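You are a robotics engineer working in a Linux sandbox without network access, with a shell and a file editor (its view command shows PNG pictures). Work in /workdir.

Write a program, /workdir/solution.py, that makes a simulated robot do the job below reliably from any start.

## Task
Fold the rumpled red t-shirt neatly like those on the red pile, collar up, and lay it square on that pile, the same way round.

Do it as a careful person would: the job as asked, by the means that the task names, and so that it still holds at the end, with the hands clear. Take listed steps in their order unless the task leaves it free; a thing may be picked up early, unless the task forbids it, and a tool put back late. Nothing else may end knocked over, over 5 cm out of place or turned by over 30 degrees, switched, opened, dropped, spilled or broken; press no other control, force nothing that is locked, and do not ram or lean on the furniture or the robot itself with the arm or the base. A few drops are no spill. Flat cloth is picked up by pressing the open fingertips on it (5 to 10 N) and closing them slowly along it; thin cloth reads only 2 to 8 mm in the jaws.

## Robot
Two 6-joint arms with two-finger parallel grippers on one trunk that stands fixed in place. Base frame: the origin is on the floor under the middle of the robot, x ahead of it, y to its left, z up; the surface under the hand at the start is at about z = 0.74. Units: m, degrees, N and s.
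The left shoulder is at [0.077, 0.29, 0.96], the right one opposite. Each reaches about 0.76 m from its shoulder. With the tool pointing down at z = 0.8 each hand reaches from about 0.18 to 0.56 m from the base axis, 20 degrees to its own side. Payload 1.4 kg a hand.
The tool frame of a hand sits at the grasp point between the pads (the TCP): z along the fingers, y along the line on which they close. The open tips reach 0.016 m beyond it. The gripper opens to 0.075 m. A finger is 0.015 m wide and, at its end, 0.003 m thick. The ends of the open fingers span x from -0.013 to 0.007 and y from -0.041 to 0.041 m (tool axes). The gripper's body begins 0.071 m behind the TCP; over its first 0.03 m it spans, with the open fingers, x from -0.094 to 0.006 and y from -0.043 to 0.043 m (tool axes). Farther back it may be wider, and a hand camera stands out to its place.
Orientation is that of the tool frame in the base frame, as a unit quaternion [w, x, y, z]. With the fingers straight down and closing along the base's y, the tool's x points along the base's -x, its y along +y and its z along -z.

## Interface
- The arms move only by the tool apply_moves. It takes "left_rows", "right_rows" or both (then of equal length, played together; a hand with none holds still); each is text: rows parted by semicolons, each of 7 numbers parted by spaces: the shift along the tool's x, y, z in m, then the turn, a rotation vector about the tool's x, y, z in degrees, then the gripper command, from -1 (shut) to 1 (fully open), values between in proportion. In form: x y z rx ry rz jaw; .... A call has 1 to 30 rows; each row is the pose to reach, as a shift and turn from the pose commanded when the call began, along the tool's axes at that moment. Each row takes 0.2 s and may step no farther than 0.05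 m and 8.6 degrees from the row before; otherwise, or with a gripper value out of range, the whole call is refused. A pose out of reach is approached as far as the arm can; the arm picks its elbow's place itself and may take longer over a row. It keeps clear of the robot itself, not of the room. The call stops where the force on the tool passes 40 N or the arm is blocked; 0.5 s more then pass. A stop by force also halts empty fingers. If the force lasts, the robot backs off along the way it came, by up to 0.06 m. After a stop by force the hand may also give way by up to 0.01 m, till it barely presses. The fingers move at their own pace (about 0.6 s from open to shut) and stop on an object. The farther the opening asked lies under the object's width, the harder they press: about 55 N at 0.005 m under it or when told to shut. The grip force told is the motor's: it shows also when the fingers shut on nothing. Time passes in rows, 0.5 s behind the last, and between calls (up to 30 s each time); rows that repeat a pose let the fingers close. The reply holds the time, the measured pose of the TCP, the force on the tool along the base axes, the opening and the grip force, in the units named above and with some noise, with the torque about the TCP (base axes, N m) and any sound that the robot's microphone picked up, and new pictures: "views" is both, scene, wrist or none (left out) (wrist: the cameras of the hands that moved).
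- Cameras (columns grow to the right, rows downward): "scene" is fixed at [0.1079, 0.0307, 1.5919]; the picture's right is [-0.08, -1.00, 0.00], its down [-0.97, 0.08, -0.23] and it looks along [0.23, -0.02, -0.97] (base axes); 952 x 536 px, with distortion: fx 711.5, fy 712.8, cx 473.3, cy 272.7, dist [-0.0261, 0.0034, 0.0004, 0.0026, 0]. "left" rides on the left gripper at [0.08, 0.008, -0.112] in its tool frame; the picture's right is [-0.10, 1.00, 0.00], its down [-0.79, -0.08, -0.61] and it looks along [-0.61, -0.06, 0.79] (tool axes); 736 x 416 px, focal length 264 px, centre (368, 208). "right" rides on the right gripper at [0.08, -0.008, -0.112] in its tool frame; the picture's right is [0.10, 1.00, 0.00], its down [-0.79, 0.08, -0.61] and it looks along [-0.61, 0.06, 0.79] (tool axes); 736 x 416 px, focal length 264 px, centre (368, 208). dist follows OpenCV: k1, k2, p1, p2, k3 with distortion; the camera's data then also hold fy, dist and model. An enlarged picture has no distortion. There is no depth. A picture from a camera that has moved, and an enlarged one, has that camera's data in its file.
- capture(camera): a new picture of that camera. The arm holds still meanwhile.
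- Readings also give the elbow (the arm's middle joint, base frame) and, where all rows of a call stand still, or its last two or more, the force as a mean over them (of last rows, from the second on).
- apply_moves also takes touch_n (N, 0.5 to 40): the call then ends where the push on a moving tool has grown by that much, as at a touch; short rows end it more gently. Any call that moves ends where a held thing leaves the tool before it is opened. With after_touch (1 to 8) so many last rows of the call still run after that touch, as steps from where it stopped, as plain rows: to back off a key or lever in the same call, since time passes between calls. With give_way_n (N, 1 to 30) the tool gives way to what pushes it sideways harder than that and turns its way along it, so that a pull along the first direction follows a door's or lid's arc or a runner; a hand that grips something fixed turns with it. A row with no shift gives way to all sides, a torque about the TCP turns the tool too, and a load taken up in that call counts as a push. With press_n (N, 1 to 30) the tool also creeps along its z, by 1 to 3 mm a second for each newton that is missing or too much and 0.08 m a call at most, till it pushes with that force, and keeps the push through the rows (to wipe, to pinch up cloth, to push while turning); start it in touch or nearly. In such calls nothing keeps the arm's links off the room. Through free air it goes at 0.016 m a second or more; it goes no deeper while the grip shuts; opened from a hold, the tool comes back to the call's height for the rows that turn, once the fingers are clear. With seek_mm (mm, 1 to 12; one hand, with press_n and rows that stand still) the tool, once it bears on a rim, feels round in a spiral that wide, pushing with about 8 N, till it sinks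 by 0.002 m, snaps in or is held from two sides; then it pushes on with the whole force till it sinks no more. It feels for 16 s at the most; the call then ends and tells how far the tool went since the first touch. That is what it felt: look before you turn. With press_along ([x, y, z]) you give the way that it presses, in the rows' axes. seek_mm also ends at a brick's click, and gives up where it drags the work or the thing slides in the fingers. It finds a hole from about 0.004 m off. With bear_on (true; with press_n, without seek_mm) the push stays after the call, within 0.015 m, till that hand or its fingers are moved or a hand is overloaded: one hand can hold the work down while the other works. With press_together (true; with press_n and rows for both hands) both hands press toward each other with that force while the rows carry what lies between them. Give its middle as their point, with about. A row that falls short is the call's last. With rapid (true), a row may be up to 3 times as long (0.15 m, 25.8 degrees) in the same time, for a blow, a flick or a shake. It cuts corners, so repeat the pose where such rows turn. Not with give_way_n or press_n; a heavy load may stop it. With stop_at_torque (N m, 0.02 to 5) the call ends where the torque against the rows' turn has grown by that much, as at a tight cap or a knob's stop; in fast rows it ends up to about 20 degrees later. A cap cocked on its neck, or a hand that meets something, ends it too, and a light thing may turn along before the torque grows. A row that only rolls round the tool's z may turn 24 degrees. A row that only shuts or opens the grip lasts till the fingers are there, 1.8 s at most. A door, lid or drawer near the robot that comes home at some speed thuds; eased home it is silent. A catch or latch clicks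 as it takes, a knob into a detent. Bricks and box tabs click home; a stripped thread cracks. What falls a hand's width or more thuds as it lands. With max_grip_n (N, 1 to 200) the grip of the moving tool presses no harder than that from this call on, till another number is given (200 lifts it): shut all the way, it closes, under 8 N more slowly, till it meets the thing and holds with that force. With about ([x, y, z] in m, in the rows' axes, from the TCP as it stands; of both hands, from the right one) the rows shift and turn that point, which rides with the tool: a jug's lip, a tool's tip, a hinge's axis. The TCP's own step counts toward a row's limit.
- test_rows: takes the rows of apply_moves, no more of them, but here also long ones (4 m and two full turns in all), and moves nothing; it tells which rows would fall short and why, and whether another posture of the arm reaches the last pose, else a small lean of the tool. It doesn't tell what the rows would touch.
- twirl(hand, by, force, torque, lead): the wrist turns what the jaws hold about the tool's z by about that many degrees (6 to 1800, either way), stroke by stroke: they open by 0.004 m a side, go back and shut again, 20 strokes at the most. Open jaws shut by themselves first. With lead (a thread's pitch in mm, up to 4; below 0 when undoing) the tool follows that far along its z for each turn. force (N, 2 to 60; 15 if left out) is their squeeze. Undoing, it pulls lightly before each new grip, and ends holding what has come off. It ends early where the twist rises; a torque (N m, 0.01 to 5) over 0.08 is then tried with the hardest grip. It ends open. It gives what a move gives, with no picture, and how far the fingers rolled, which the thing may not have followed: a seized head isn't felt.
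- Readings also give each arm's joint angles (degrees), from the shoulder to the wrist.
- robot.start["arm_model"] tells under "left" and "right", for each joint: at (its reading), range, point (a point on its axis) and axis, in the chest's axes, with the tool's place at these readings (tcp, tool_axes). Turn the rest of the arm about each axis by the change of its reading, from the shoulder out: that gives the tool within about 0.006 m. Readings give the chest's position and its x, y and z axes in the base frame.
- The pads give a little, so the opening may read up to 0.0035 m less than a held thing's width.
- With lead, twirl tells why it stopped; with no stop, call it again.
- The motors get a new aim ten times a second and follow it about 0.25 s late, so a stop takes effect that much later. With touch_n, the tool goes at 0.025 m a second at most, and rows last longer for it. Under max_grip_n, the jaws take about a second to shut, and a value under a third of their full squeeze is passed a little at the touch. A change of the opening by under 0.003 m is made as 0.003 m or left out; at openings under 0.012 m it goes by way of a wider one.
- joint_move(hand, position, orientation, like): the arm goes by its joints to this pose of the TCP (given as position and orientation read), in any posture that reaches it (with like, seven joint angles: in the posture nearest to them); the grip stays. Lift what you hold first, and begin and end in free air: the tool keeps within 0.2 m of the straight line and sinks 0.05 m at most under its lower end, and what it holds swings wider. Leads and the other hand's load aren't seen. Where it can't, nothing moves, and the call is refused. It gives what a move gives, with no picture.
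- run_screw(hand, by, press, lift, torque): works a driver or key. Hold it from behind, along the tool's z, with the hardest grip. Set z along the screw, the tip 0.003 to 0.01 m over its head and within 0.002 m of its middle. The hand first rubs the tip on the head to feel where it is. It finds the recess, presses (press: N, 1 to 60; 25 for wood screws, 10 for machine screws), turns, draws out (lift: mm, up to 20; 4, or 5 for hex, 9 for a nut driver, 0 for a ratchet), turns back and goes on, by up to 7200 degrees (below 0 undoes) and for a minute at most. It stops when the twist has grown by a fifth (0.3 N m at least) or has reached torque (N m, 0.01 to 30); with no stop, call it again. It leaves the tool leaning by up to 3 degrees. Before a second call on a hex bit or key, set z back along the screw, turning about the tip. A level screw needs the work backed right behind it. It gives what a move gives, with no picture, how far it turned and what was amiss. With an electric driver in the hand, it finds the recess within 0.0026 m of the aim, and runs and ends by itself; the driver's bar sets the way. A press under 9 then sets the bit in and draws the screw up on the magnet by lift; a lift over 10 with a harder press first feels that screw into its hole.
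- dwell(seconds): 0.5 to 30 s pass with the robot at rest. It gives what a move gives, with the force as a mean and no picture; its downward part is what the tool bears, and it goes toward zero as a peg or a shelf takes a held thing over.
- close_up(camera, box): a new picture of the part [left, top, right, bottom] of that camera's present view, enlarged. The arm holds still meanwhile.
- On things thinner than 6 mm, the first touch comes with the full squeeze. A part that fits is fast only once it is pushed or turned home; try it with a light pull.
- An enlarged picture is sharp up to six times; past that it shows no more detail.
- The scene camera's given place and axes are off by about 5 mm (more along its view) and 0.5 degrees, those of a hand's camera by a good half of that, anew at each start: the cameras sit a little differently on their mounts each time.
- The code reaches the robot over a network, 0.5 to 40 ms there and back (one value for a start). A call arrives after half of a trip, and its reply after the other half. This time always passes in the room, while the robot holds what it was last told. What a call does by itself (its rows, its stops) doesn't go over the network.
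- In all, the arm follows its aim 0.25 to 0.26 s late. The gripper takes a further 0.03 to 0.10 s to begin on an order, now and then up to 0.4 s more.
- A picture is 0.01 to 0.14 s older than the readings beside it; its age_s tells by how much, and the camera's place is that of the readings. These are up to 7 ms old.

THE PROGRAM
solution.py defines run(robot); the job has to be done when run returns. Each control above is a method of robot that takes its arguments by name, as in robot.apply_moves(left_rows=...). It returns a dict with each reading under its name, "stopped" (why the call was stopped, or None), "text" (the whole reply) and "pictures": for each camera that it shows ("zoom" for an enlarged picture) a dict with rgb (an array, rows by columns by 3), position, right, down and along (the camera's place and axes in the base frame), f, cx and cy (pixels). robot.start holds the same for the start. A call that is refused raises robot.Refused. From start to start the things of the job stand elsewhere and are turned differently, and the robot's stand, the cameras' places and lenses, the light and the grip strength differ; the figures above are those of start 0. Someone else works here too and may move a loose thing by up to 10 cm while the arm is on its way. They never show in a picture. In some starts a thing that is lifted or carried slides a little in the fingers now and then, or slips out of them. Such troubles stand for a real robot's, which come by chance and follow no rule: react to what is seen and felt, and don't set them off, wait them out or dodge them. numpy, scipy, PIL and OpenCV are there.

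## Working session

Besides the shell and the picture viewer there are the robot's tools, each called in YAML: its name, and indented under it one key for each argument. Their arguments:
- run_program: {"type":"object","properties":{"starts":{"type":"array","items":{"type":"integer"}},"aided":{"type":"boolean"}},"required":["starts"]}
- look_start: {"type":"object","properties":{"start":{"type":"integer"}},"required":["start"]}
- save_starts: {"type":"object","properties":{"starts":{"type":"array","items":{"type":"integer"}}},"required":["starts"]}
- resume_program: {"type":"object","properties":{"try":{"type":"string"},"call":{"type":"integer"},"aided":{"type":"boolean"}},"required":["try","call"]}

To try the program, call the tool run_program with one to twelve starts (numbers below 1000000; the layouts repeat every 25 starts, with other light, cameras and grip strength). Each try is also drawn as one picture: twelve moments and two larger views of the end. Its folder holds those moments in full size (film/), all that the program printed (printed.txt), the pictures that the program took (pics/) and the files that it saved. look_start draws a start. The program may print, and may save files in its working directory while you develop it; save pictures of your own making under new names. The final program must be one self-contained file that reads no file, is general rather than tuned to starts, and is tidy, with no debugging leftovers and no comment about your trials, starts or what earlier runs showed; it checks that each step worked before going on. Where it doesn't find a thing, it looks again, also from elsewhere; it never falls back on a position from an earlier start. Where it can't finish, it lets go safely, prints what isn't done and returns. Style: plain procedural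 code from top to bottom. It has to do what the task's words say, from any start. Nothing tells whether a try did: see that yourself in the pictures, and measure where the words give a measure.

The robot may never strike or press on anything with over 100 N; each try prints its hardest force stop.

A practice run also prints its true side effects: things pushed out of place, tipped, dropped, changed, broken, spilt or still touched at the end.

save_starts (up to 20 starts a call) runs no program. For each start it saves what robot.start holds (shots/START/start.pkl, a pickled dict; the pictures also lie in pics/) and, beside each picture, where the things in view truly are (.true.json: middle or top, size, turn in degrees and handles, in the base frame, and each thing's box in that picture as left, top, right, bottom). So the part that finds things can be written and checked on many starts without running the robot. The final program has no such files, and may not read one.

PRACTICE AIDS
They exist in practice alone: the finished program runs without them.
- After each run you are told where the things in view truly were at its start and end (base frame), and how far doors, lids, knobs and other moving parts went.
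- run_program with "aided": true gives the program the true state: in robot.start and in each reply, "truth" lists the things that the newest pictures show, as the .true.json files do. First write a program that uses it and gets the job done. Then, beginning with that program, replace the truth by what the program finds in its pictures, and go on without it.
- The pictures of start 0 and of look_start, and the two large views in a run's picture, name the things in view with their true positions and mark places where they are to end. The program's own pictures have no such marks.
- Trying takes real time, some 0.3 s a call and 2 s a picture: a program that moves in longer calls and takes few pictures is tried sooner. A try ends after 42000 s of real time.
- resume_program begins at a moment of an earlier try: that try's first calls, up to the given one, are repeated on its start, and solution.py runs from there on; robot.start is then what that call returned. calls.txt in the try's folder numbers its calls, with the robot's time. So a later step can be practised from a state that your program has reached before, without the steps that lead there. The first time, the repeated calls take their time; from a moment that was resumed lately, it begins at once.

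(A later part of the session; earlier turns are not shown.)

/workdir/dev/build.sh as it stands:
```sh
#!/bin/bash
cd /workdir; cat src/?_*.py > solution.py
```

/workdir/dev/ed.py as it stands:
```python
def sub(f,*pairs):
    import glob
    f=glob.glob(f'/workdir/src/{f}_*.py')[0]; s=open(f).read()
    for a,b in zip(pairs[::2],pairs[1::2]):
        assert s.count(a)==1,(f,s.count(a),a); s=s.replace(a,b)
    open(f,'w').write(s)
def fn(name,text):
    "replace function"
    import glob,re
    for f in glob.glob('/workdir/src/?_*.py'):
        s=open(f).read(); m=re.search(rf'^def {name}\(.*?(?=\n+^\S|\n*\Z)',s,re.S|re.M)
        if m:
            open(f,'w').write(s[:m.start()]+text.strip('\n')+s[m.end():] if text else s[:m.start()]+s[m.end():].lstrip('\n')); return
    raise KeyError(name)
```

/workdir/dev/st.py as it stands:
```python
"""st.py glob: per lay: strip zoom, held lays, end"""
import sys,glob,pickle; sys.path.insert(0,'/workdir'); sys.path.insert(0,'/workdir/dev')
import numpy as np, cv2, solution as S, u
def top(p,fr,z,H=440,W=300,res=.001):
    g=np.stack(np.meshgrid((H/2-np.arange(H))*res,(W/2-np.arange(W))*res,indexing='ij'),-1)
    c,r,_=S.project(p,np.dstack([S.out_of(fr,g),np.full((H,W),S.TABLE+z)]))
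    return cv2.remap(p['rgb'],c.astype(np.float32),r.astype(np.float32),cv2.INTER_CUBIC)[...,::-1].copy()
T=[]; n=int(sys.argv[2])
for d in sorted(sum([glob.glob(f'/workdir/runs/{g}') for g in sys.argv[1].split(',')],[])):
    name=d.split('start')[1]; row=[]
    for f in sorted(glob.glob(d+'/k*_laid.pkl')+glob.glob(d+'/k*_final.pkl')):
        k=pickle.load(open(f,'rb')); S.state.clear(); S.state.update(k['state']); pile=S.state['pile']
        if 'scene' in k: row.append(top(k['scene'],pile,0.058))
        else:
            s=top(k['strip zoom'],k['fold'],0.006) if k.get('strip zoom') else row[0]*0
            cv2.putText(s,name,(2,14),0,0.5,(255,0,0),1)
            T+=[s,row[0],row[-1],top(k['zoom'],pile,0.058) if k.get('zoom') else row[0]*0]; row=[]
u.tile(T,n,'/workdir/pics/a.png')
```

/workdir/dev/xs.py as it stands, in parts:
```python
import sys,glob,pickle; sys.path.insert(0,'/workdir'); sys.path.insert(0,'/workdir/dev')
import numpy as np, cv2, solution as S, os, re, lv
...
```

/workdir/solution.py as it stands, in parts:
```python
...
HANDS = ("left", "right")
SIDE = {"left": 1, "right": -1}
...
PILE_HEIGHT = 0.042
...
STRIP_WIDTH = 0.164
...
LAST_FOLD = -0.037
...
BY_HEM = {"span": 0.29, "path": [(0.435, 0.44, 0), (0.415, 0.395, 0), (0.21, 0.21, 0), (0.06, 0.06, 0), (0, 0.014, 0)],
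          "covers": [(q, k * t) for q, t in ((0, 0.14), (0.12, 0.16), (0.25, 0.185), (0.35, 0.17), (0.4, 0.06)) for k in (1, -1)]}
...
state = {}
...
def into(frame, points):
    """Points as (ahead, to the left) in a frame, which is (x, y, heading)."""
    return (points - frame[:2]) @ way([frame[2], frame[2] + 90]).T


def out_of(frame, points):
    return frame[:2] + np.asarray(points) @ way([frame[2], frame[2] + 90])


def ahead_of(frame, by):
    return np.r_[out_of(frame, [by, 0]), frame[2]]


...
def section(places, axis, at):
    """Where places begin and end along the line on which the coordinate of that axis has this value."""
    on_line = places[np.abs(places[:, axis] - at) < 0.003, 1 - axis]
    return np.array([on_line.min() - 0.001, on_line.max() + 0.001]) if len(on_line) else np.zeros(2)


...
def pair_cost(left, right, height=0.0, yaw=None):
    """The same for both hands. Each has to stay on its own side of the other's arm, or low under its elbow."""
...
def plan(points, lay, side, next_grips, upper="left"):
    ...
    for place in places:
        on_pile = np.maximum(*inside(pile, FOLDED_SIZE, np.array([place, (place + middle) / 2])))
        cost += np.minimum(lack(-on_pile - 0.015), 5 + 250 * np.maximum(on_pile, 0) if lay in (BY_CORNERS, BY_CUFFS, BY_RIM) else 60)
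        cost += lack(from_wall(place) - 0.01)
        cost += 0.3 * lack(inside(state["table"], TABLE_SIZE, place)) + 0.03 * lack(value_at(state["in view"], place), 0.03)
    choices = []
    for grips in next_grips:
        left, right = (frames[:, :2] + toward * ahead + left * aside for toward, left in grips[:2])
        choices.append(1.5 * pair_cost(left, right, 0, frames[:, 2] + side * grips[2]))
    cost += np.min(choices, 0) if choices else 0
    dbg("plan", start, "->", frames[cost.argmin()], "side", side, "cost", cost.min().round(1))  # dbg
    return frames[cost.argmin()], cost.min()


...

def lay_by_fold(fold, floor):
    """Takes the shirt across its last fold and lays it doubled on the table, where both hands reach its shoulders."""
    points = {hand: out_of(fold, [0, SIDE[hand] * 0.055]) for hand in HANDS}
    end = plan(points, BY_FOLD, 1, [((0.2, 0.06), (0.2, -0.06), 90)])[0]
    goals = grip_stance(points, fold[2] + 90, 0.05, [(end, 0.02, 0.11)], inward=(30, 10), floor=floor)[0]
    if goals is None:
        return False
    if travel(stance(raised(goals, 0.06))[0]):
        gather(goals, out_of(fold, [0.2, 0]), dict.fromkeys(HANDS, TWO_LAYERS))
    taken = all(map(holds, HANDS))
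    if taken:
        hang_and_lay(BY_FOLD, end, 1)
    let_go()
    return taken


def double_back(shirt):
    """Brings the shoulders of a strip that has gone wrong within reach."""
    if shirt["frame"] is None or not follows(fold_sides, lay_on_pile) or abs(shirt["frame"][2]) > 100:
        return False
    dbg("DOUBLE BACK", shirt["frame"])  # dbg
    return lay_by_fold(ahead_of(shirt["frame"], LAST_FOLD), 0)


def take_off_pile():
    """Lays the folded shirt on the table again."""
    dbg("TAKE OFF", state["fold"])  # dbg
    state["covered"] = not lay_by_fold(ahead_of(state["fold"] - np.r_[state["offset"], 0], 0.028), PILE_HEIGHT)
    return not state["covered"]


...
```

```bash
cd /workdir; cat > /tmp/e4.py <<'EOF'
import sys; sys.path.insert(0,'/workdir/dev')
from ed import *
sub('f','''        choices.append(1.5 * pair_cost(left, right, 0, frames[:, 2] + side * grips[2]))
''','''        choices.append((4 if lay is BY_HEM else 1.5) * pair_cost(left, right, 0, frames[:, 2] + side * grips[2]))
''')
sub('g','''def lay_by_fold(fold, floor):
    """Takes the shirt across its last fold and lays it doubled on the table, where both hands reach its shoulders."""
    points = {hand: out_of(fold, [0, SIDE[hand] * 0.055]) for hand in HANDS}
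''','''def lay_by_fold(fold, rims, floor):
    """Takes the shirt across its last fold, between the rims, and lays it doubled on the table with its shoulders in reach."""
    rims = rims.mean() + max(np.ptp(rims) / 2 - 0.025, 0.035) * np.array([-1, 1])
    points = {hand: out_of(fold, [0, np.clip(SIDE[hand] * 0.055, *rims)]) for hand in HANDS}
''',
'''    return lay_by_fold(ahead_of(shirt["frame"], LAST_FOLD), 0)
''','''    fold = ahead_of(shirt["frame"], LAST_FOLD)
    return lay_by_fold(fold, section(into(fold, shirt["points"]), 0, 0), 0)
''',
'''    state["covered"] = not lay_by_fold(ahead_of(state["fold"] - np.r_[state["offset"], 0], 0.028), PILE_HEIGHT)
''','''    fold = ahead_of(state["fold"] - np.r_[state["offset"], 0], 0.028)
    state["covered"] = not lay_by_fold(fold, STRIP_WIDTH * np.array([-0.5, 0.5]), PILE_HEIGHT)
''')
EOF
python3 /tmp/e4.py; dev/build.sh; python3 -m pyflakes solution.py 2>&1 | head; (python3 dev/pick.py '063_start6214/k*' '063_start6013/k*' > /tmp/p1.txt 2>&1 &) ; python3 dev/dry.py '063_start6*/k11' 2>&1 | cut -c1-200; cat /tmp/p1.txt
```

```text
python3.13: No module named pyflakes
063_start6003/k11_look.pkl
   plan [  0.481   0.068 -80.846] -> [  0.48   0.1  -75.  ] side 1 cost 2.2
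   plan [ 0.502 -0.083 99.165] -> [ 0.48 -0.1  75.  ] side 1 cost 4.9
   fold [ 0.499  0.03  15.   ] overhang -0.059
   insets [-56, -66, -76, -86, -95]
    {'left': array([-75.,  10., -39.]), 'right': array([-75.,  -8.,  29.])}
063_start6012/k11_look.pkl
   plan [  0.421   0.202 -81.599] -> [  0.435   0.16  -67.5  ] side 1 cost 1.0
   plan [  0.437   0.055 -83.07 ] -> [  0.48   0.02 -67.5 ] side -1 cost 1.6
   plan [ 0.437  0.055 96.93 ] -> [ 0.42 -0.02 82.5 ] side 1 cost 4.5
   fold [ 0.452  0.087 22.5  ] overhang -0.083
   insets [-58, -68, -78, -87, -97]
    {'left': array([-68.,  15., -37.]), 'right': array([-67., -11.,  28.])}
063_start6016/k11_look.pkl
   plan [  0.405   0.126 -92.463] -> [  0.405   0.04  -82.5  ] side 1 cost 2.0
   plan [ 0.405  0.126 87.537] -> [ 0.435  0.12  82.5  ] side -1 cost 4.4
   plan [  0.397  -0.023 -93.542] -> [  0.435  -0.1   -82.5  ] side -1 cost 2.8
   plan [ 0.397 -0.023 86.458] -> [ 0.405 -0.04  82.5  ] side 1 cost 4.0
   fold [ 0.426 -0.028  7.5  ] overhang -0.115
   insets [-57, -66, -61, -56, -52]
    {'left': array([-83.,   5., -40.]), 'right': array([98., -3., 25.])}
063_start6023/k11_look.pkl
   plan [  0.45    0.026 -80.896] -> [  0.45   0.08 -75.  ] side 1 cost 0.8
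   plan [ 0.45   0.026 99.104] -> [ 0.495  0.06  75.   ] side -1 cost 3.8
   plan [ 0.471 -0.127 99.649] -> [ 0.45 -0.1  75.  ] side 1 cost 3.7
   fold [ 0.469  0.01  15.   ] overhang -0.07
   insets [-56, -66, -76, -85, -95]
    {'left': array([-75.,  10., -39.]), 'right': array([-75.,  -8.,  29.])}
063_start6114/k11_look.pkl
   plan [  0.396   0.202 -93.457] -> [  0.465   0.14  -75.   ] side -1 cost 21.1
   fold [ 0.446  0.21  15.   ] overhang 0.021
   insets [-43, -58, -68, -77]
    {'left': array([-75.,  10., -39.]), 'right': array([94., -1., 40.])}
063_start6119/k11_look.pkl
   plan [   0.394    0.224 -102.038] -> [  0.45   0.16 -75.  ] side -1 cost 20.8
   fold [ 0.431  0.23  15.   ] overhang 0.013
   insets [-46, -56, -60, -68]
    {'left': array([-75.,  10., -39.]), 'right': array([92.,  0., 40.])}
063_start6122/k11_look.pkl
   plan [   0.384    0.237 -100.983] -> [  0.435   0.16  -75.   ] side -1 cost 14.9
     {'l': 0.025, 'r': 0.008} gap 0.004 l [0.565 0.194 0.8  ] [-5. 30.  0.] r [0.199 0.272 0.8  ] [-38. -10.  30.]
       row 18 of 20 balls 10 3 l [0.565 0.194 0.84 ] [-5. 30.  0.] r [0.199 0.272 0.84 ] [-38. -10.  30.] [0.161 0.275 1.062] [0.161 0.246 0.988]
   fold [ 0.416  0.23  15.   ] overhang -0.017
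   insets [-49, -56, -68, -77]
    {'left': array([-75.,  10., -39.]), 'right': array([92., -1., 35.])}
063_start6209/k11_look.pkl
   plan [  0.413   0.214 -93.932] -> [  0.45   0.16 -75.  ] side -1 cost 28.5
   fold [ 0.431  0.23  15.   ] overhang 0.03
   insets [-53, -63, -71, -82]
    {'left': array([-75.,  10., -39.]), 'right': array([98., -6., 40.])}
063_start6214/k11_look.pkl
   plan [  0.39    0.221 -99.512] -> [  0.45   0.14 -75.  ] side -1 cost 19.6
     {'l': 0.025, 'r': 0.015} gap 0.003 l [0.584 0.205 0.8  ] [ -9.  30. -10.] r [0.216 0.275 0.8  ] [-38.   0.  20.]
       row 18 of 20 balls 10 3 l [0.584 0.205 0.84 ] [ -9.  30. -10.] r [0.216 0.275 0.84 ] [-38.   0.  20.] [0.167 0.284 1.058] [0.153 0.276 0.982]
   fold [ 0.431  0.21  15.   ] overhang 0.025
   insets [-49, -58, -68, -76]
    {'left': array([-75.,  10., -39.]), 'right': array([94., -1., 40.])}
063_start6222/k11_look.pkl
   plan [  0.391   0.239 -97.223] -> [  0.45   0.14 -75.  ] side -1 cost 11.7
   fold [ 0.431  0.21  15.   ] overhang -0.012
   insets [-42, -53, -62, -59, -65]
    {'left': array([-75.,  10., -39.]), 'right': array([-70.,  -7.,  24.])}
     {'l': 0.03, 'r': -0.002} gap 0.015 l [0.423 0.234 0.74 ] [-75.  10. -39.] r [0.44  0.171 0.74 ] [-70.  -4.  28.]

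063_start6214: 01 open_h 0s | 05 spread 0s | 08 smooth 0s | 11 fold_s 0s | 14 double 0s | 17 shake_ 1s | 20 shake_ 1s | 23 shake_ 1s | 26 shake_ 1s | 29 shake_ 1s | 32 shake_ 1s | 35 shake_ 1s | 38 shake_ 1s | 41 shake_ 1s | 44 shake_ 1s | 47 spread 0s | 50 smooth 0s | 53 spread 0s | 56 spread 0s | 59 spread 0s | 62 fold_s 0s | 65 fold_s 0s | 68 double 0s | 69 spread 0s | 72 shake_ 1s | 75 shake_ 1s | 78 smooth 0s | 81 fold_s 0s | 84 lay_on 1s | 
063_start6013: 01 open_h 0s | 03 open_h 0s | 05 shake_ 1s | 07 spread 0s | 10 smooth 0s | 13 fold_s 0s | 16 lay_on 1s | 21 spread 0s | 24 spread 0s | 
```

run_program:
  starts: [7109,7114,7119,7122,7139,7147,7108,7134,7144,7113,7102,7115]

```text
start 7109: the program ran to its end; ended at 149 s after 100 calls; force stops 0; side effects: none; picture: runs/064_start7109/film.png
truly, at the start (base frame, m): red t-shirt middle [0.493, 0.259, 0.762], its own corners (two of the hem, then the upper outer ends) [[0.466, 0.211, 0.743], [0.493, 0.266, 0.742], [0.556, 0.229, 0.741], [0.39, 0.326, 0.742]], the middle of its top edge [0.51, 0.315, 0.742], 22% lying open; folded red t-shirt middle [0.658, 0.026, 0.771], turned -44.0 degrees
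truly, at the end (base frame, m): red t-shirt middle [0.637, 0.008, 0.797], its own corners (two of the hem, then the upper outer ends) [[0.686, 0.09, 0.789], [0.743, 0.037, 0.786], [0.595, 0.065, 0.8], [0.707, -0.007, 0.796]], the middle of its top edge [0.707, 0.096, 0.786], 25% lying open
truly, parts that move: flat card box inner wall turns from 90 (shut) to 0 (open) degrees: -0 at the start, -0 to -0 on the way, -0 at the end; flat card box wall top turns from 90 (shut) to 0 (open) degrees: -0 at the start, -0 to -0 on the way, -0 at the end; flat card box front wall turns from 90 (shut) to 0 (open) degrees: -0 at the start, -0 to -0 on the way, -0 at the end; flat card box right front ear turns from 90 (shut) to 0 (open) degrees: -0 at the start, -0 to -0 on the way, -0 at the end; flat card box left front ear turns from 90 (shut) to 0 (open) degrees: -0 at the start, -0 to -0 on the way, -0 at the end
Not done: once.

start 7114: the program ran to its end; ended at 159 s after 99 calls; force stops 0; side effects: none; picture: runs/064_start7114/film.png
truly, at the start (base frame, m): red t-shirt middle [0.464, 0.276, 0.762], its own corners (two of the hem, then the upper outer ends) [[0.437, 0.227, 0.743], [0.463, 0.283, 0.742], [0.527, 0.246, 0.741], [0.359, 0.342, 0.741]], the middle of its top edge [0.479, 0.332, 0.742], 22% lying open; folded red t-shirt middle [0.658, 0.026, 0.771], turned -44.0 degrees; folded red t-shirt middle [0.671, 0.028, 0.75], turned -46.0 degrees
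truly, at the end (base frame, m): red t-shirt middle [0.651, 0.017, 0.799], its own corners (two of the hem, then the upper outer ends) [[0.692, 0.079, 0.786], [0.744, 0.025, 0.788], [0.679, 0.093, 0.794], [0.693, 0.04, 0.787]], the middle of its top edge [0.727, 0.098, 0.783], 28% lying open
truly, parts that move: flat card box inner wall turns from 90 (shut) to 0 (open) degrees: -0 at the start, -0 to -0 on the way, -0 at the end; flat card box wall top turns from 90 (shut) to 0 (open) degrees: -0 at the start, -0 to -0 on the way, -0 at the end; flat card box front wall turns from 90 (shut) to 0 (open) degrees: -0 at the start, -0 to -0 on the way, -0 at the end; flat card box right front ear turns from 90 (shut) to 0 (open) degrees: -0 at the start, -0 to -0 on the way, -0 at the end; flat card box left front ear turns from 90 (shut) to 0 (open) degrees: -0 at the start, -0 to -0 on the way, -0 at the end
Not done: once.

start 7119: the program ran to its end; ended at 160 s after 98 calls; force stops 0; side effects: none; picture: runs/064_start7119/film.png
truly, at the start (base frame, m): red t-shirt middle [0.498, 0.231, 0.762], its own corners (two of the hem, then the upper outer ends) [[0.47, 0.182, 0.743], [0.497, 0.238, 0.742], [0.561, 0.2, 0.741], [0.394, 0.298, 0.742]], the middle of its top edge [0.514, 0.286, 0.742], 22% lying open; folded red t-shirt middle [0.658, 0.026, 0.771], turned -44.0 degrees
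truly, at the end (base frame, m): red t-shirt middle [0.647, 0.02, 0.798], its own corners (two of the hem, then the upper outer ends) [[0.696, 0.078, 0.787], [0.745, 0.036, 0.793], [0.626, 0.082, 0.798], [0.69, 0.03, 0.787]], the middle of its top edge [0.723, 0.093, 0.783], 25% lying open
truly, parts that move: flat card box inner wall turns from 90 (shut) to 0 (open) degrees: -0 at the start, -0 to -0 on the way, -0 at the end; flat card box wall top turns from 90 (shut) to 0 (open) degrees: -0 at the start, -0 to -0 on the way, -0 at the end; flat card box front wall turns from 90 (shut) to 0 (open) degrees: -0 at the start, -0 to -0 on the way, -0 at the end; flat card box right front ear turns from 90 (shut) to 0 (open) degrees: -0 at the start, -0 to -0 on the way, -0 at the end; flat card box left front ear turns from 90 (shut) to 0 (open) degrees: -0 at the start, -0 to -0 on the way, -0 at the end
Not done: once.

start 7122: the program ran to its end; ended at 626 s after 370 calls; force stops 0; side effects: none; picture: runs/064_start7122/film.png
truly, at the start (base frame, m): red t-shirt middle [0.375, 0.265, 0.762], its own corners (two of the hem, then the upper outer ends) [[0.354, 0.214, 0.743], [0.374, 0.272, 0.742], [0.441, 0.243, 0.741], [0.264, 0.319, 0.741]], the middle of its top edge [0.384, 0.322, 0.742], 22% lying open; folded red t-shirt middle [0.587, 0.026, 0.771], turned -44.0 degrees; folded red t-shirt middle [0.6, 0.028, 0.75], turned -46.0 degrees
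truly, at the end (base frame, m): red t-shirt middle [0.429, 0.332, 0.746], its own corners (two of the hem, then the upper outer ends) [[0.304, 0.125, 0.742], [0.516, 0.113, 0.742], [0.544, 0.452, 0.741], [0.212, 0.424, 0.75]], the middle of its top edge [0.449, 0.522, 0.742], 82% lying open
truly, parts that move: flat card box inner wall turns from 90 (shut) to 0 (open) degrees: -0 at the start, -0 to -0 on the way, -0 at the end; flat card box wall top turns from 90 (shut) to 0 (open) degrees: -0 at the start, -0 to -0 on the way, -0 at the end; flat card box front wall turns from 90 (shut) to 0 (open) degrees: -0 at the start, -0 to -0 on the way, -0 at the end
Not done: time.

start 7139: the program ran to its end; ended at 134 s after 90 calls; force stops 0; side effects: none; picture: runs/064_start7139/film.png
truly, at the start (base frame, m): red t-shirt middle [0.464, 0.276, 0.762], its own corners (two of the hem, then the upper outer ends) [[0.437, 0.227, 0.743], [0.463, 0.283, 0.742], [0.527, 0.246, 0.741], [0.359, 0.342, 0.741]], the middle of its top edge [0.479, 0.332, 0.742], 22% lying open; folded red t-shirt middle [0.658, 0.026, 0.771], turned -44.0 degrees; folded red t-shirt middle [0.671, 0.028, 0.75], turned -46.0 degrees
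truly, at the end (base frame, m): red t-shirt middle [0.651, 0.019, 0.796], its own corners (two of the hem, then the upper outer ends) [[0.678, 0.113, 0.788], [0.787, 0.028, 0.785], [0.664, 0.091, 0.811], [0.705, 0.038, 0.792]], the middle of its top edge [0.709, 0.102, 0.784], 27% lying open
truly, parts that move: flat card box inner wall turns from 90 (shut) to 0 (open) degrees: -0 at the start, -0 to -0 on the way, -0 at the end; flat card box wall top turns from 90 (shut) to 0 (open) degrees: -0 at the start, -0 to -0 on the way, -0 at the end; flat card box front wall turns from 90 (shut) to 0 (open) degrees: -0 at the start, -0 to -0 on the way, -0 at the end; flat card box right front ear turns from 90 (shut) to 0 (open) degrees: -0 at the start, -0 to -0 on the way, -0 at the end; flat card box left front ear turns from 90 (shut) to 0 (open) degrees: -0 at the start, -0 to -0 on the way, -0 at the end
Not done: once.

start 7147: the program ran to its end; ended at 167 s after 111 calls; force stops 0; side effects: none; picture: runs/064_start7147/film.png
truly, at the start (base frame, m): red t-shirt middle [0.375, 0.265, 0.762], its own corners (two of the hem, then the upper outer ends) [[0.354, 0.214, 0.743], [0.374, 0.272, 0.742], [0.441, 0.243, 0.741], [0.264, 0.319, 0.741]], the middle of its top edge [0.384, 0.322, 0.742], 22% lying open; folded red t-shirt middle [0.587, 0.026, 0.771], turned -44.0 degrees; folded red t-shirt middle [0.6, 0.028, 0.75], turned -46.0 degrees
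truly, at the end (base frame, m): red t-shirt middle [0.568, 0.019, 0.795], its own corners (two of the hem, then the upper outer ends) [[0.596, 0.137, 0.79], [0.672, 0.036, 0.787], [0.601, 0.098, 0.8], [0.633, -0.007, 0.792]], the middle of its top edge [0.633, 0.105, 0.784], 27% lying open
truly, parts that move: flat card box inner wall turns from 90 (shut) to 0 (open) degrees: -0 at the start, -0 to -0 on the way, -0 at the end; flat card box wall top turns from 90 (shut) to 0 (open) degrees: -0 at the start, -0 to -0 on the way, -0 at the end; flat card box front wall turns from 90 (shut) to 0 (open) degrees: -0 at the start, -0 to -0 on the way, -0 at the end; flat card box right front ear turns from 90 (shut) to 0 (open) degrees: -0 at the start, -0 to -0 on the way, -0 at the end; flat card box left front ear turns from 90 (shut) to 0 (open) degrees: -0 at the start, -0 to -0 on the way, -0 at the end
Not done: once.

start 7108: the program ran to its end; ended at 175 s after 112 calls; force stops 0; side effects: none; picture: runs/064_start7108/film.png
truly, at the start (base frame, m): red t-shirt middle [0.408, -0.215, 0.762], its own corners (two of the hem, then the upper outer ends) [[0.353, -0.227, 0.743], [0.413, -0.211, 0.742], [0.426, -0.283, 0.741], [0.389, -0.094, 0.741]], the middle of its top edge [0.46, -0.191, 0.742], 22% lying open; folded red t-shirt middle [0.433, -0.497, 0.771], turned -89.0 degrees; folded red t-shirt middle [0.444, -0.504, 0.75], turned -91.0 degrees
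truly, at the end (base frame, m): red t-shirt middle [0.426, -0.479, 0.795], its own corners (two of the hem, then the upper outer ends) [[0.521, -0.458, 0.786], [0.527, -0.517, 0.786], [0.472, -0.483, 0.787], [0.463, -0.544, 0.797]], the middle of its top edge [0.536, -0.476, 0.783], 25% lying open; bolt pack middle [0.33, -0.747, 0.748], turned -83.0 degrees; folded red t-shirt middle [0.445, -0.489, 0.771], turned -92.0 degrees; fuse pack middle [0.405, -0.747, 0.748], turned -95.0 degrees; folded red t-shirt middle [0.459, -0.497, 0.75], turned -93.0 degrees; flat card box right front ear middle [0.291, -0.92, 0.741], turned to -0.0 degrees (shut 90.0, open 0.0); balancer pack middle [0.485, -0.747, 0.749], turned -86.0 degrees; flat card box inner wall middle [0.41, -0.857, 0.741], turned to -0.0 degrees (shut 90.0, open 0.0)
truly, parts that move: flat card box right front ear turns from 90 (shut) to 0 (open) degrees: -0 at the start, -0 to -0 on the way, -0 at the end; flat card box inner wall turns from 90 (shut) to 0 (open) degrees: -0 at the start, -0 to -0 on the way, -0 at the end
Not done: once.

start 7134: the program ran to its end; ended at 315 s after 199 calls; force stops 0; side effects: none; picture: runs/064_start7134/film.png
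truly, at the start (base frame, m): red t-shirt middle [0.493, 0.259, 0.762], its own corners (two of the hem, then the upper outer ends) [[0.466, 0.211, 0.743], [0.493, 0.266, 0.742], [0.556, 0.229, 0.741], [0.39, 0.326, 0.742]], the middle of its top edge [0.51, 0.315, 0.742], 22% lying open; folded red t-shirt middle [0.658, 0.026, 0.771], turned -44.0 degrees
truly, at the end (base frame, m): red t-shirt middle [0.637, 0.01, 0.796], its own corners (two of the hem, then the upper outer ends) [[0.662, 0.092, 0.786], [0.72, 0.005, 0.785], [0.69, 0.081, 0.782], [0.666, 0.033, 0.797]], the middle of its top edge [0.707, 0.121, 0.783], 30% lying open
truly, parts that move: flat card box inner wall turns from 90 (shut) to 0 (open) degrees: -0 at the start, -0 to -0 on the way, -0 at the end; flat card box wall top turns from 90 (shut) to 0 (open) degrees: -0 at the start, -0 to -0 on the way, -0 at the end; flat card box front wall turns from 90 (shut) to 0 (open) degrees: -0 at the start, -0 to -0 on the way, -0 at the end; flat card box left front ear turns from 90 (shut) to 0 (open) degrees: -0 at the start, -0 to -0 on the way, -0 at the end
Not done: once.

start 7144: the program ran to its end; ended at 168 s after 103 calls; force stops 0; side effects: none; picture: runs/064_start7144/film.png
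truly, at the start (base frame, m): red t-shirt middle [0.498, 0.231, 0.762], its own corners (two of the hem, then the upper outer ends) [[0.47, 0.182, 0.743], [0.497, 0.238, 0.742], [0.561, 0.2, 0.741], [0.394, 0.298, 0.742]], the middle of its top edge [0.514, 0.286, 0.742], 22% lying open; folded red t-shirt middle [0.658, 0.026, 0.771], turned -44.0 degrees
truly, at the end (base frame, m): red t-shirt middle [0.642, 0.035, 0.796], its own corners (two of the hem, then the upper outer ends) [[0.666, 0.123, 0.784], [0.74, 0.07, 0.786], [0.678, 0.108, 0.796], [0.678, 0.074, 0.787]], the middle of its top edge [0.729, 0.092, 0.783], 26% lying open
truly, parts that move: flat card box inner wall turns from 90 (shut) to 0 (open) degrees: -0 at the start, -0 to -0 on the way, -0 at the end; flat card box wall top turns from 90 (shut) to 0 (open) degrees: -0 at the start, -0 to -0 on the way, -0 at the end; flat card box front wall turns from 90 (shut) to 0 (open) degrees: -0 at the start, -0 to -0 on the way, -0 at the end; flat card box right front ear turns from 90 (shut) to 0 (open) degrees: -0 at the start, -0 to -0 on the way, -0 at the end; flat card box left front ear turns from 90 (shut) to 0 (open) degrees: -0 at the start, -0 to -0 on the way, -0 at the end
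Not done: once.

start 7113: the program ran to its end; ended at 156 s after 109 calls; force stops 0; side effects: none; picture: runs/064_start7113/film.png
truly, at the start (base frame, m): red t-shirt middle [0.331, 0.148, 0.762], its own corners (two of the hem, then the upper outer ends) [[0.281, 0.123, 0.743], [0.335, 0.154, 0.742], [0.366, 0.087, 0.741], [0.284, 0.261, 0.742]], the middle of its top edge [0.376, 0.184, 0.742], 22% lying open; folded red t-shirt middle [0.333, -0.197, 0.771], turned -89.0 degrees; folded red t-shirt middle [0.344, -0.204, 0.75], turned -91.0 degrees
truly, at the end (base frame, m): red t-shirt middle [0.331, -0.19, 0.795], its own corners (two of the hem, then the upper outer ends) [[0.428, -0.146, 0.788], [0.398, -0.227, 0.799], [0.408, -0.163, 0.804], [0.385, -0.181, 0.79]], the middle of its top edge [0.433, -0.182, 0.784], 26% lying open; flat card box right front ear middle [0.191, -0.62, 0.741], turned to -0.0 degrees (shut 90.0, open 0.0); flat card box right side middle [0.191, -0.72, 0.741], turned to -0.0 degrees (shut 90.0, open 0.0); bolt pack middle [0.23, -0.447, 0.748], turned -83.0 degrees; flat card box wall top middle [0.31, -0.588, 0.741], turned to -0.0 degrees (shut 90.0, open 0.0); flat card box front wall middle [0.31, -0.619, 0.741], turned to -0.0 degrees (shut 90.0, open 0.0); flat card box inner wall middle [0.31, -0.557, 0.741], turned to -0.0 degrees (shut 90.0, open 0.0); fuse pack middle [0.305, -0.447, 0.748], turned -95.0 degrees; flat card box middle [0.31, -0.72, 0.741], turned -180.0 degrees; flat card box right back ear middle [0.191, -0.82, 0.741], turned to 0.0 degrees (shut 90.0, open 0.0); balancer pack middle [0.385, -0.447, 0.749], turned -86.0 degrees; flat card box back wall middle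 [0.31, -0.822, 0.741], turned to -0.0 degrees (shut 90.0, open 0.0); flat card box left front ear middle [0.429, -0.62, 0.741], turned to -0.0 degrees (shut 90.0, open 0.0); flat card box left side middle [0.429, -0.72, 0.741], turned to -0.0 degrees (shut 90.0, open 0.0); flat card box right lid wing middle [0.202, -0.922, 0.741], turned to 0.0 degrees (shut 90.0, open 0.0); flat card box lid middle [0.31, -0.919, 0.741], turned to -0.0 degrees (shut 90.0, open 0.0)
truly, parts that move: flat card box wall top turns from 90 (shut) to 0 (open) degrees: -0 at the start, -0 to -0 on the way, -0 at the end; flat card box front wall turns from 90 (shut) to 0 (open) degrees: -0 at the start, -0 to -0 on the way, -0 at the end; flat card box inner wall turns from 90 (shut) to 0 (open) degrees: -0 at the start, -0 to -0 on the way, -0 at the end; flat card box left front ear turns from 90 (shut) to 0 (open) degrees: -0 at the start, -0 to -0 on the way, -0 at the end; flat card box right front ear turns from 90 (shut) to 0 (open) degrees: -0 at the start, -0 to -0 on the way, -0 at the end; flat card box right side turns from 90 (shut) to 0 (open) degrees: -0 at the start, -0 to -0 on the way, -0 at the end; flat card box right back ear turns from 90 (shut) to 0 (open) degrees: 0 at the start, 0 to 0 on the way, 0 at the end; flat card box back wall turns from 90 (shut) to 0 (open) degrees: -0 at the start, -0 to -0 on the way, -0 at the end
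Not done: once.

start 7102: the program ran to its end; ended at 142 s after 94 calls; force stops 0; side effects: none; picture: runs/064_start7102/film.png
truly, at the start (base frame, m): red t-shirt middle [0.359, 0.036, 0.762], its own corners (two of the hem, then the upper outer ends) [[0.311, 0.007, 0.743], [0.362, 0.042, 0.742], [0.399, -0.022, 0.741], [0.302, 0.145, 0.742]], the middle of its top edge [0.4, 0.076, 0.742], 22% lying open; folded red t-shirt middle [0.383, -0.247, 0.771], turned -89.0 degrees; folded red t-shirt middle [0.394, -0.254, 0.75], turned -91.0 degrees
truly, at the end (base frame, m): red t-shirt middle [0.374, -0.236, 0.796], its own corners (two of the hem, then the upper outer ends) [[0.463, -0.2, 0.795], [0.473, -0.27, 0.79], [0.428, -0.185, 0.806], [0.432, -0.246, 0.794]], the middle of its top edge [0.478, -0.251, 0.788], 25% lying open; flat card box right front ear middle [0.241, -0.67, 0.741], turned to -0.0 degrees (shut 90.0, open 0.0); bolt pack middle [0.28, -0.497, 0.748], turned -83.0 degrees; fuse pack middle [0.355, -0.497, 0.748], turned -95.0 degrees; flat card box inner wall middle [0.36, -0.607, 0.741], turned to -0.0 degrees (shut 90.0, open 0.0); flat card box right side middle [0.241, -0.77, 0.741], turned to -0.0 degrees (shut 90.0, open 0.0); flat card box wall top middle [0.36, -0.638, 0.741], turned to -0.0 degrees (shut 90.0, open 0.0); flat card box front wall middle [0.36, -0.669, 0.741], turned to -0.0 degrees (shut 90.0, open 0.0); flat card box middle [0.36, -0.77, 0.741], turned -180.0 degrees; balancer pack middle [0.435, -0.497, 0.749], turned -86.0 degrees; flat card box right back ear middle [0.241, -0.87, 0.741], turned to 0.0 degrees (shut 90.0, open 0.0); flat card box back wall middle [0.36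, -0.872, 0.741], turned to -0.0 degrees (shut 90.0, open 0.0)
truly, parts that move: flat card box inner wall turns from 90 (shut) to 0 (open) degrees: -0 at the start, -0 to -0 on the way, -0 at the end; flat card box left front ear turns from 90 (shut) to 0 (open) degrees: -0 at the start, -0 to -0 on the way, -0 at the end; flat card box wall top turns from 90 (shut) to 0 (open) degrees: -0 at the start, -0 to -0 on the way, -0 at the end; flat card box right front ear turns from 90 (shut) to 0 (open) degrees: -0 at the start, -0 to -0 on the way, -0 at the end; flat card box front wall turns from 90 (shut) to 0 (open) degrees: -0 at the start, -0 to -0 on the way, -0 at the end; flat card box right side turns from 90 (shut) to 0 (open) degrees: -0 at the start, -0 to -0 on the way, -0 at the end; flat card box right back ear turns from 90 (shut) to 0 (open) degrees: 0 at the start, 0 to 0 on the way, 0 at the end; flat card box back wall turns from 90 (shut) to 0 (open) degrees: -0 at the start, -0 to -0 on the way, -0 at the end
Not done: once.

start 7115: the program ran to its end; ended at 146 s after 100 calls; force stops 0; side effects: none; picture: runs/064_start7115/film.png
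truly, at the start (base frame, m): red t-shirt middle [0.371, -0.077, 0.762], its own corners (two of the hem, then the upper outer ends) [[0.325, -0.109, 0.743], [0.374, -0.07, 0.742], [0.415, -0.131, 0.741], [0.306, 0.028, 0.741]], the middle of its top edge [0.409, -0.033, 0.742], 22% lying open; folded red t-shirt middle [0.383, -0.347, 0.771], turned -89.0 degrees; folded red t-shirt middle [0.394, -0.354, 0.75], turned -91.0 degrees; fuse pack middle [0.355, -0.597, 0.748], turned -95.0 degrees; bolt pack middle [0.28, -0.597, 0.748], turned -83.0 degrees
truly, at the end (base frame, m): red t-shirt middle [0.372, -0.346, 0.799], its own corners (two of the hem, then the upper outer ends) [[0.432, -0.339, 0.793], [0.448, -0.372, 0.797], [0.433, -0.303, 0.813], [0.408, -0.337, 0.797]], the middle of its top edge [0.48, -0.34, 0.783], 25% lying open; bolt pack middle [0.28, -0.597, 0.748], turned -83.0 degrees; fuse pack middle [0.355, -0.597, 0.748], turned -95.0 degrees; flat card box right front ear middle [0.241, -0.77, 0.741], turned to -0.0 degrees (shut 90.0, open 0.0); flat card box inner wall middle [0.36, -0.707, 0.741], turned to -0.0 degrees (shut 90.0, open 0.0); flat card box wall top middle [0.36, -0.738, 0.741], turned to -0.0 degrees (shut 90.0, open 0.0); balancer pack middle [0.435, -0.597, 0.749], turned -86.0 degrees; flat card box front wall middle [0.36, -0.769, 0.741], turned to -0.0 degrees (shut 90.0, open 0.0); flat card box right side middle [0.241, -0.87, 0.741], turned to -0.0 degrees (shut 90.0, open 0.0); folded red t-shirt middle [0.381, -0.347, 0.771], turned -89.0 degrees; folded red t-shirt middle [0.392, -0.355, 0.75], turned -91.0 degrees; flat card box middle [0.36, -0.87, 0.741], turned -180.0 degrees
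truly, parts that move: flat card box inner wall turns from 90 (shut) to 0 (open) degrees: -0 at the start, -0 to -0 on the way, -0 at the end; flat card box front wall turns from 90 (shut) to 0 (open) degrees: -0 at the start, -0 to -0 on the way, -0 at the end; flat card box right front ear turns from 90 (shut) to 0 (open) degrees: -0 at the start, -0 to -0 on the way, -0 at the end; flat card box right side turns from 90 (shut) to 0 (open) degrees: -0 at the start, -0 to -0 on the way, -0 at the end; flat card box wall top turns from 90 (shut) to 0 (open) degrees: -0 at the start, -0 to -0 on the way, -0 at the end
Not done: once.
```

```bash
cd /workdir; cp -r src /tmp/src_064; grep -H JUDGE runs/064_*/log.txt | cut -c1-230; python3 dev/sf.py '064_*'; python3 dev/st.py '064_*' 8
```

```text
runs/064_start7102/log.txt:[2510|139.6] JUDGE crease 26 size [213.909 187.881] low [-112.989  -85.04 ] high [100.921 102.841] out 4 neck [64.536 -7.92 ] hull [-82.701   6.042] miss 17 [100.875  98.885]
runs/064_start7108/log.txt:[2974|163.8] JUDGE crease 34 size [213.551 200.499] low [-116.065  -97.198] high [ 97.485 103.301] out 5 neck [71.974 20.914] hull [-74.801  18.635] miss 18 [104.435 103.959]
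runs/064_start7109/log.txt:[2398|145.1] JUDGE crease 15 size [205.957 185.173] low [-118.554  -94.789] high [87.403 90.384] out 3 neck [67.291 10.794] hull [-74.599   2.782] miss 24 [103.468 102.843]
runs/064_start7113/log.txt:[2590|153.3] JUDGE crease 26 size [228.947 197.382] low [-114.326 -100.703] high [114.621  96.68 ] out 18 neck [89.062  3.8  ] hull [-61.237  13.838] miss 16 [99.256 98.926]
runs/064_start7114/log.txt:[2607|155.1] JUDGE crease 12 size [214.789 210.317] low [-115.853 -110.628] high [98.936 99.689] out 4 neck [ 69.109 -12.069] hull [-67.716   2.331] miss 28 [ 94.269 100.135]
runs/064_start7115/log.txt:[2619|143.2] JUDGE crease 31 size [224.002 175.104] low [-118.911  -89.089] high [105.091  86.015] out 3 neck [92.257  4.755] hull [-70.145  -6.34 ] miss 26 [100.361  98.957]
runs/064_start7119/log.txt:[2597|156.8] JUDGE crease 13 size [217.67  182.945] low [-116.203  -95.337] high [101.467  87.608] out 8 neck [86.541 -5.184] hull [-68.031   5.624] miss 21 [ 99.259 100.511]
runs/064_start7134/log.txt:[4344|311.6] JUDGE crease 16 size [228.447 201.   ] low [-122.259  -97.951] high [106.188 103.048] out 1 neck [61.126 15.551] hull [-73.872 -11.047] miss 19 [101.477 100.133]
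runs/064_start7139/log.txt:[2226|130.7] JUDGE crease 20 size [209.312 208.491] low [-115.097 -108.695] high [94.215 99.795] out 4 neck [75.597  4.763] hull [-71.094   2.18 ] miss 26 [93.907 99.642]
runs/064_start7144/log.txt:[2920|164.3] JUDGE crease 16 size [217.113 206.194] low [-116.064  -96.348] high [101.049 109.846] out 11 neck [79.01  -7.351] hull [-62.003  20.795] miss 24 [101.074 102.714]
runs/064_start7147/log.txt:[2868|163.7] JUDGE crease 16 size [209.947 204.661] low [-116.217  -93.448] high [ 93.73  111.214] out 4 neck [70.351 21.798] hull [-73.183  20.709] miss 23 [104.287 106.62 ]
7102 r n1 skew -23  lean  -9 z  6 ez  4 w 3.5 end z 18 [22.  1.  1.] hd 21 span 385 [170 168 165 162 162 156]
7108 r n1 skew  -1  lean  -5 z  3 ez  5 w 3.1 end z 15 [15.  0.  0.] hd 14 span 382 [160 164 165 163 164 159]
7109 r n2 skew  45  lean  15 z  8 ez  3 w 3.2 end z 18 [15.  1.  1.] hd 15 span 372 [175 172 172 169 165 164]
7113 l n1 skew  15  lean -15 z  3 ez  4 w 3.5 end z 15 [-7.  0. -0.] hd -7 span 385 [164 161 158 158 157 151]
7114 r n1 skew -30  lean -25 z 24 ez  6 w 2.8 end z 23 [14.  1. 11.] hd 13 span 383 [155 163 160 159 163 164]
7115 r n1 skew -15  lean -15 z  4 ez  4 w 2.9 end z 15 [7. 1. 1.] hd 7 span 386 [165 166 166 167 168 161]
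7119 r n1 skew -37  lean -20 z 13 ez  7 w 2.9 end z 21 [15.  0.  1.] hd 13 span 379 [166 166 179 172 163 161]
7134 r n2 skew -30  lean -22 z  7 ez  5 w 4.3 end z 19 [15.  1.  1.] hd 15 span 379 [165 164 167 166 164 155]
7134 r n1 skew -30  lean -21 z  6 ez  5 w 4.0 end z 18 [15.  0.  1.] hd 15 span 381 [146 156 173 173 184 177]
7139 r n2 skew  51  lean  13 z 20 ez  4 w 4.1 end z 17 [15.  1.  1.] hd 13 span 370 [170 172 172 170 167 158]
7144 r n1 skew -37  lean -11 z 11 ez  5 w 2.9 end z 23 [15.  1.  1.] hd 14 span 371 [156 165 170 159 151 159]
7147 r n1 skew -33  lean -18 z  7 ez  4 w 2.8 end z 18 [15.  0.  1.] hd 15 span 393 [164 168 166 166 163 174]
```

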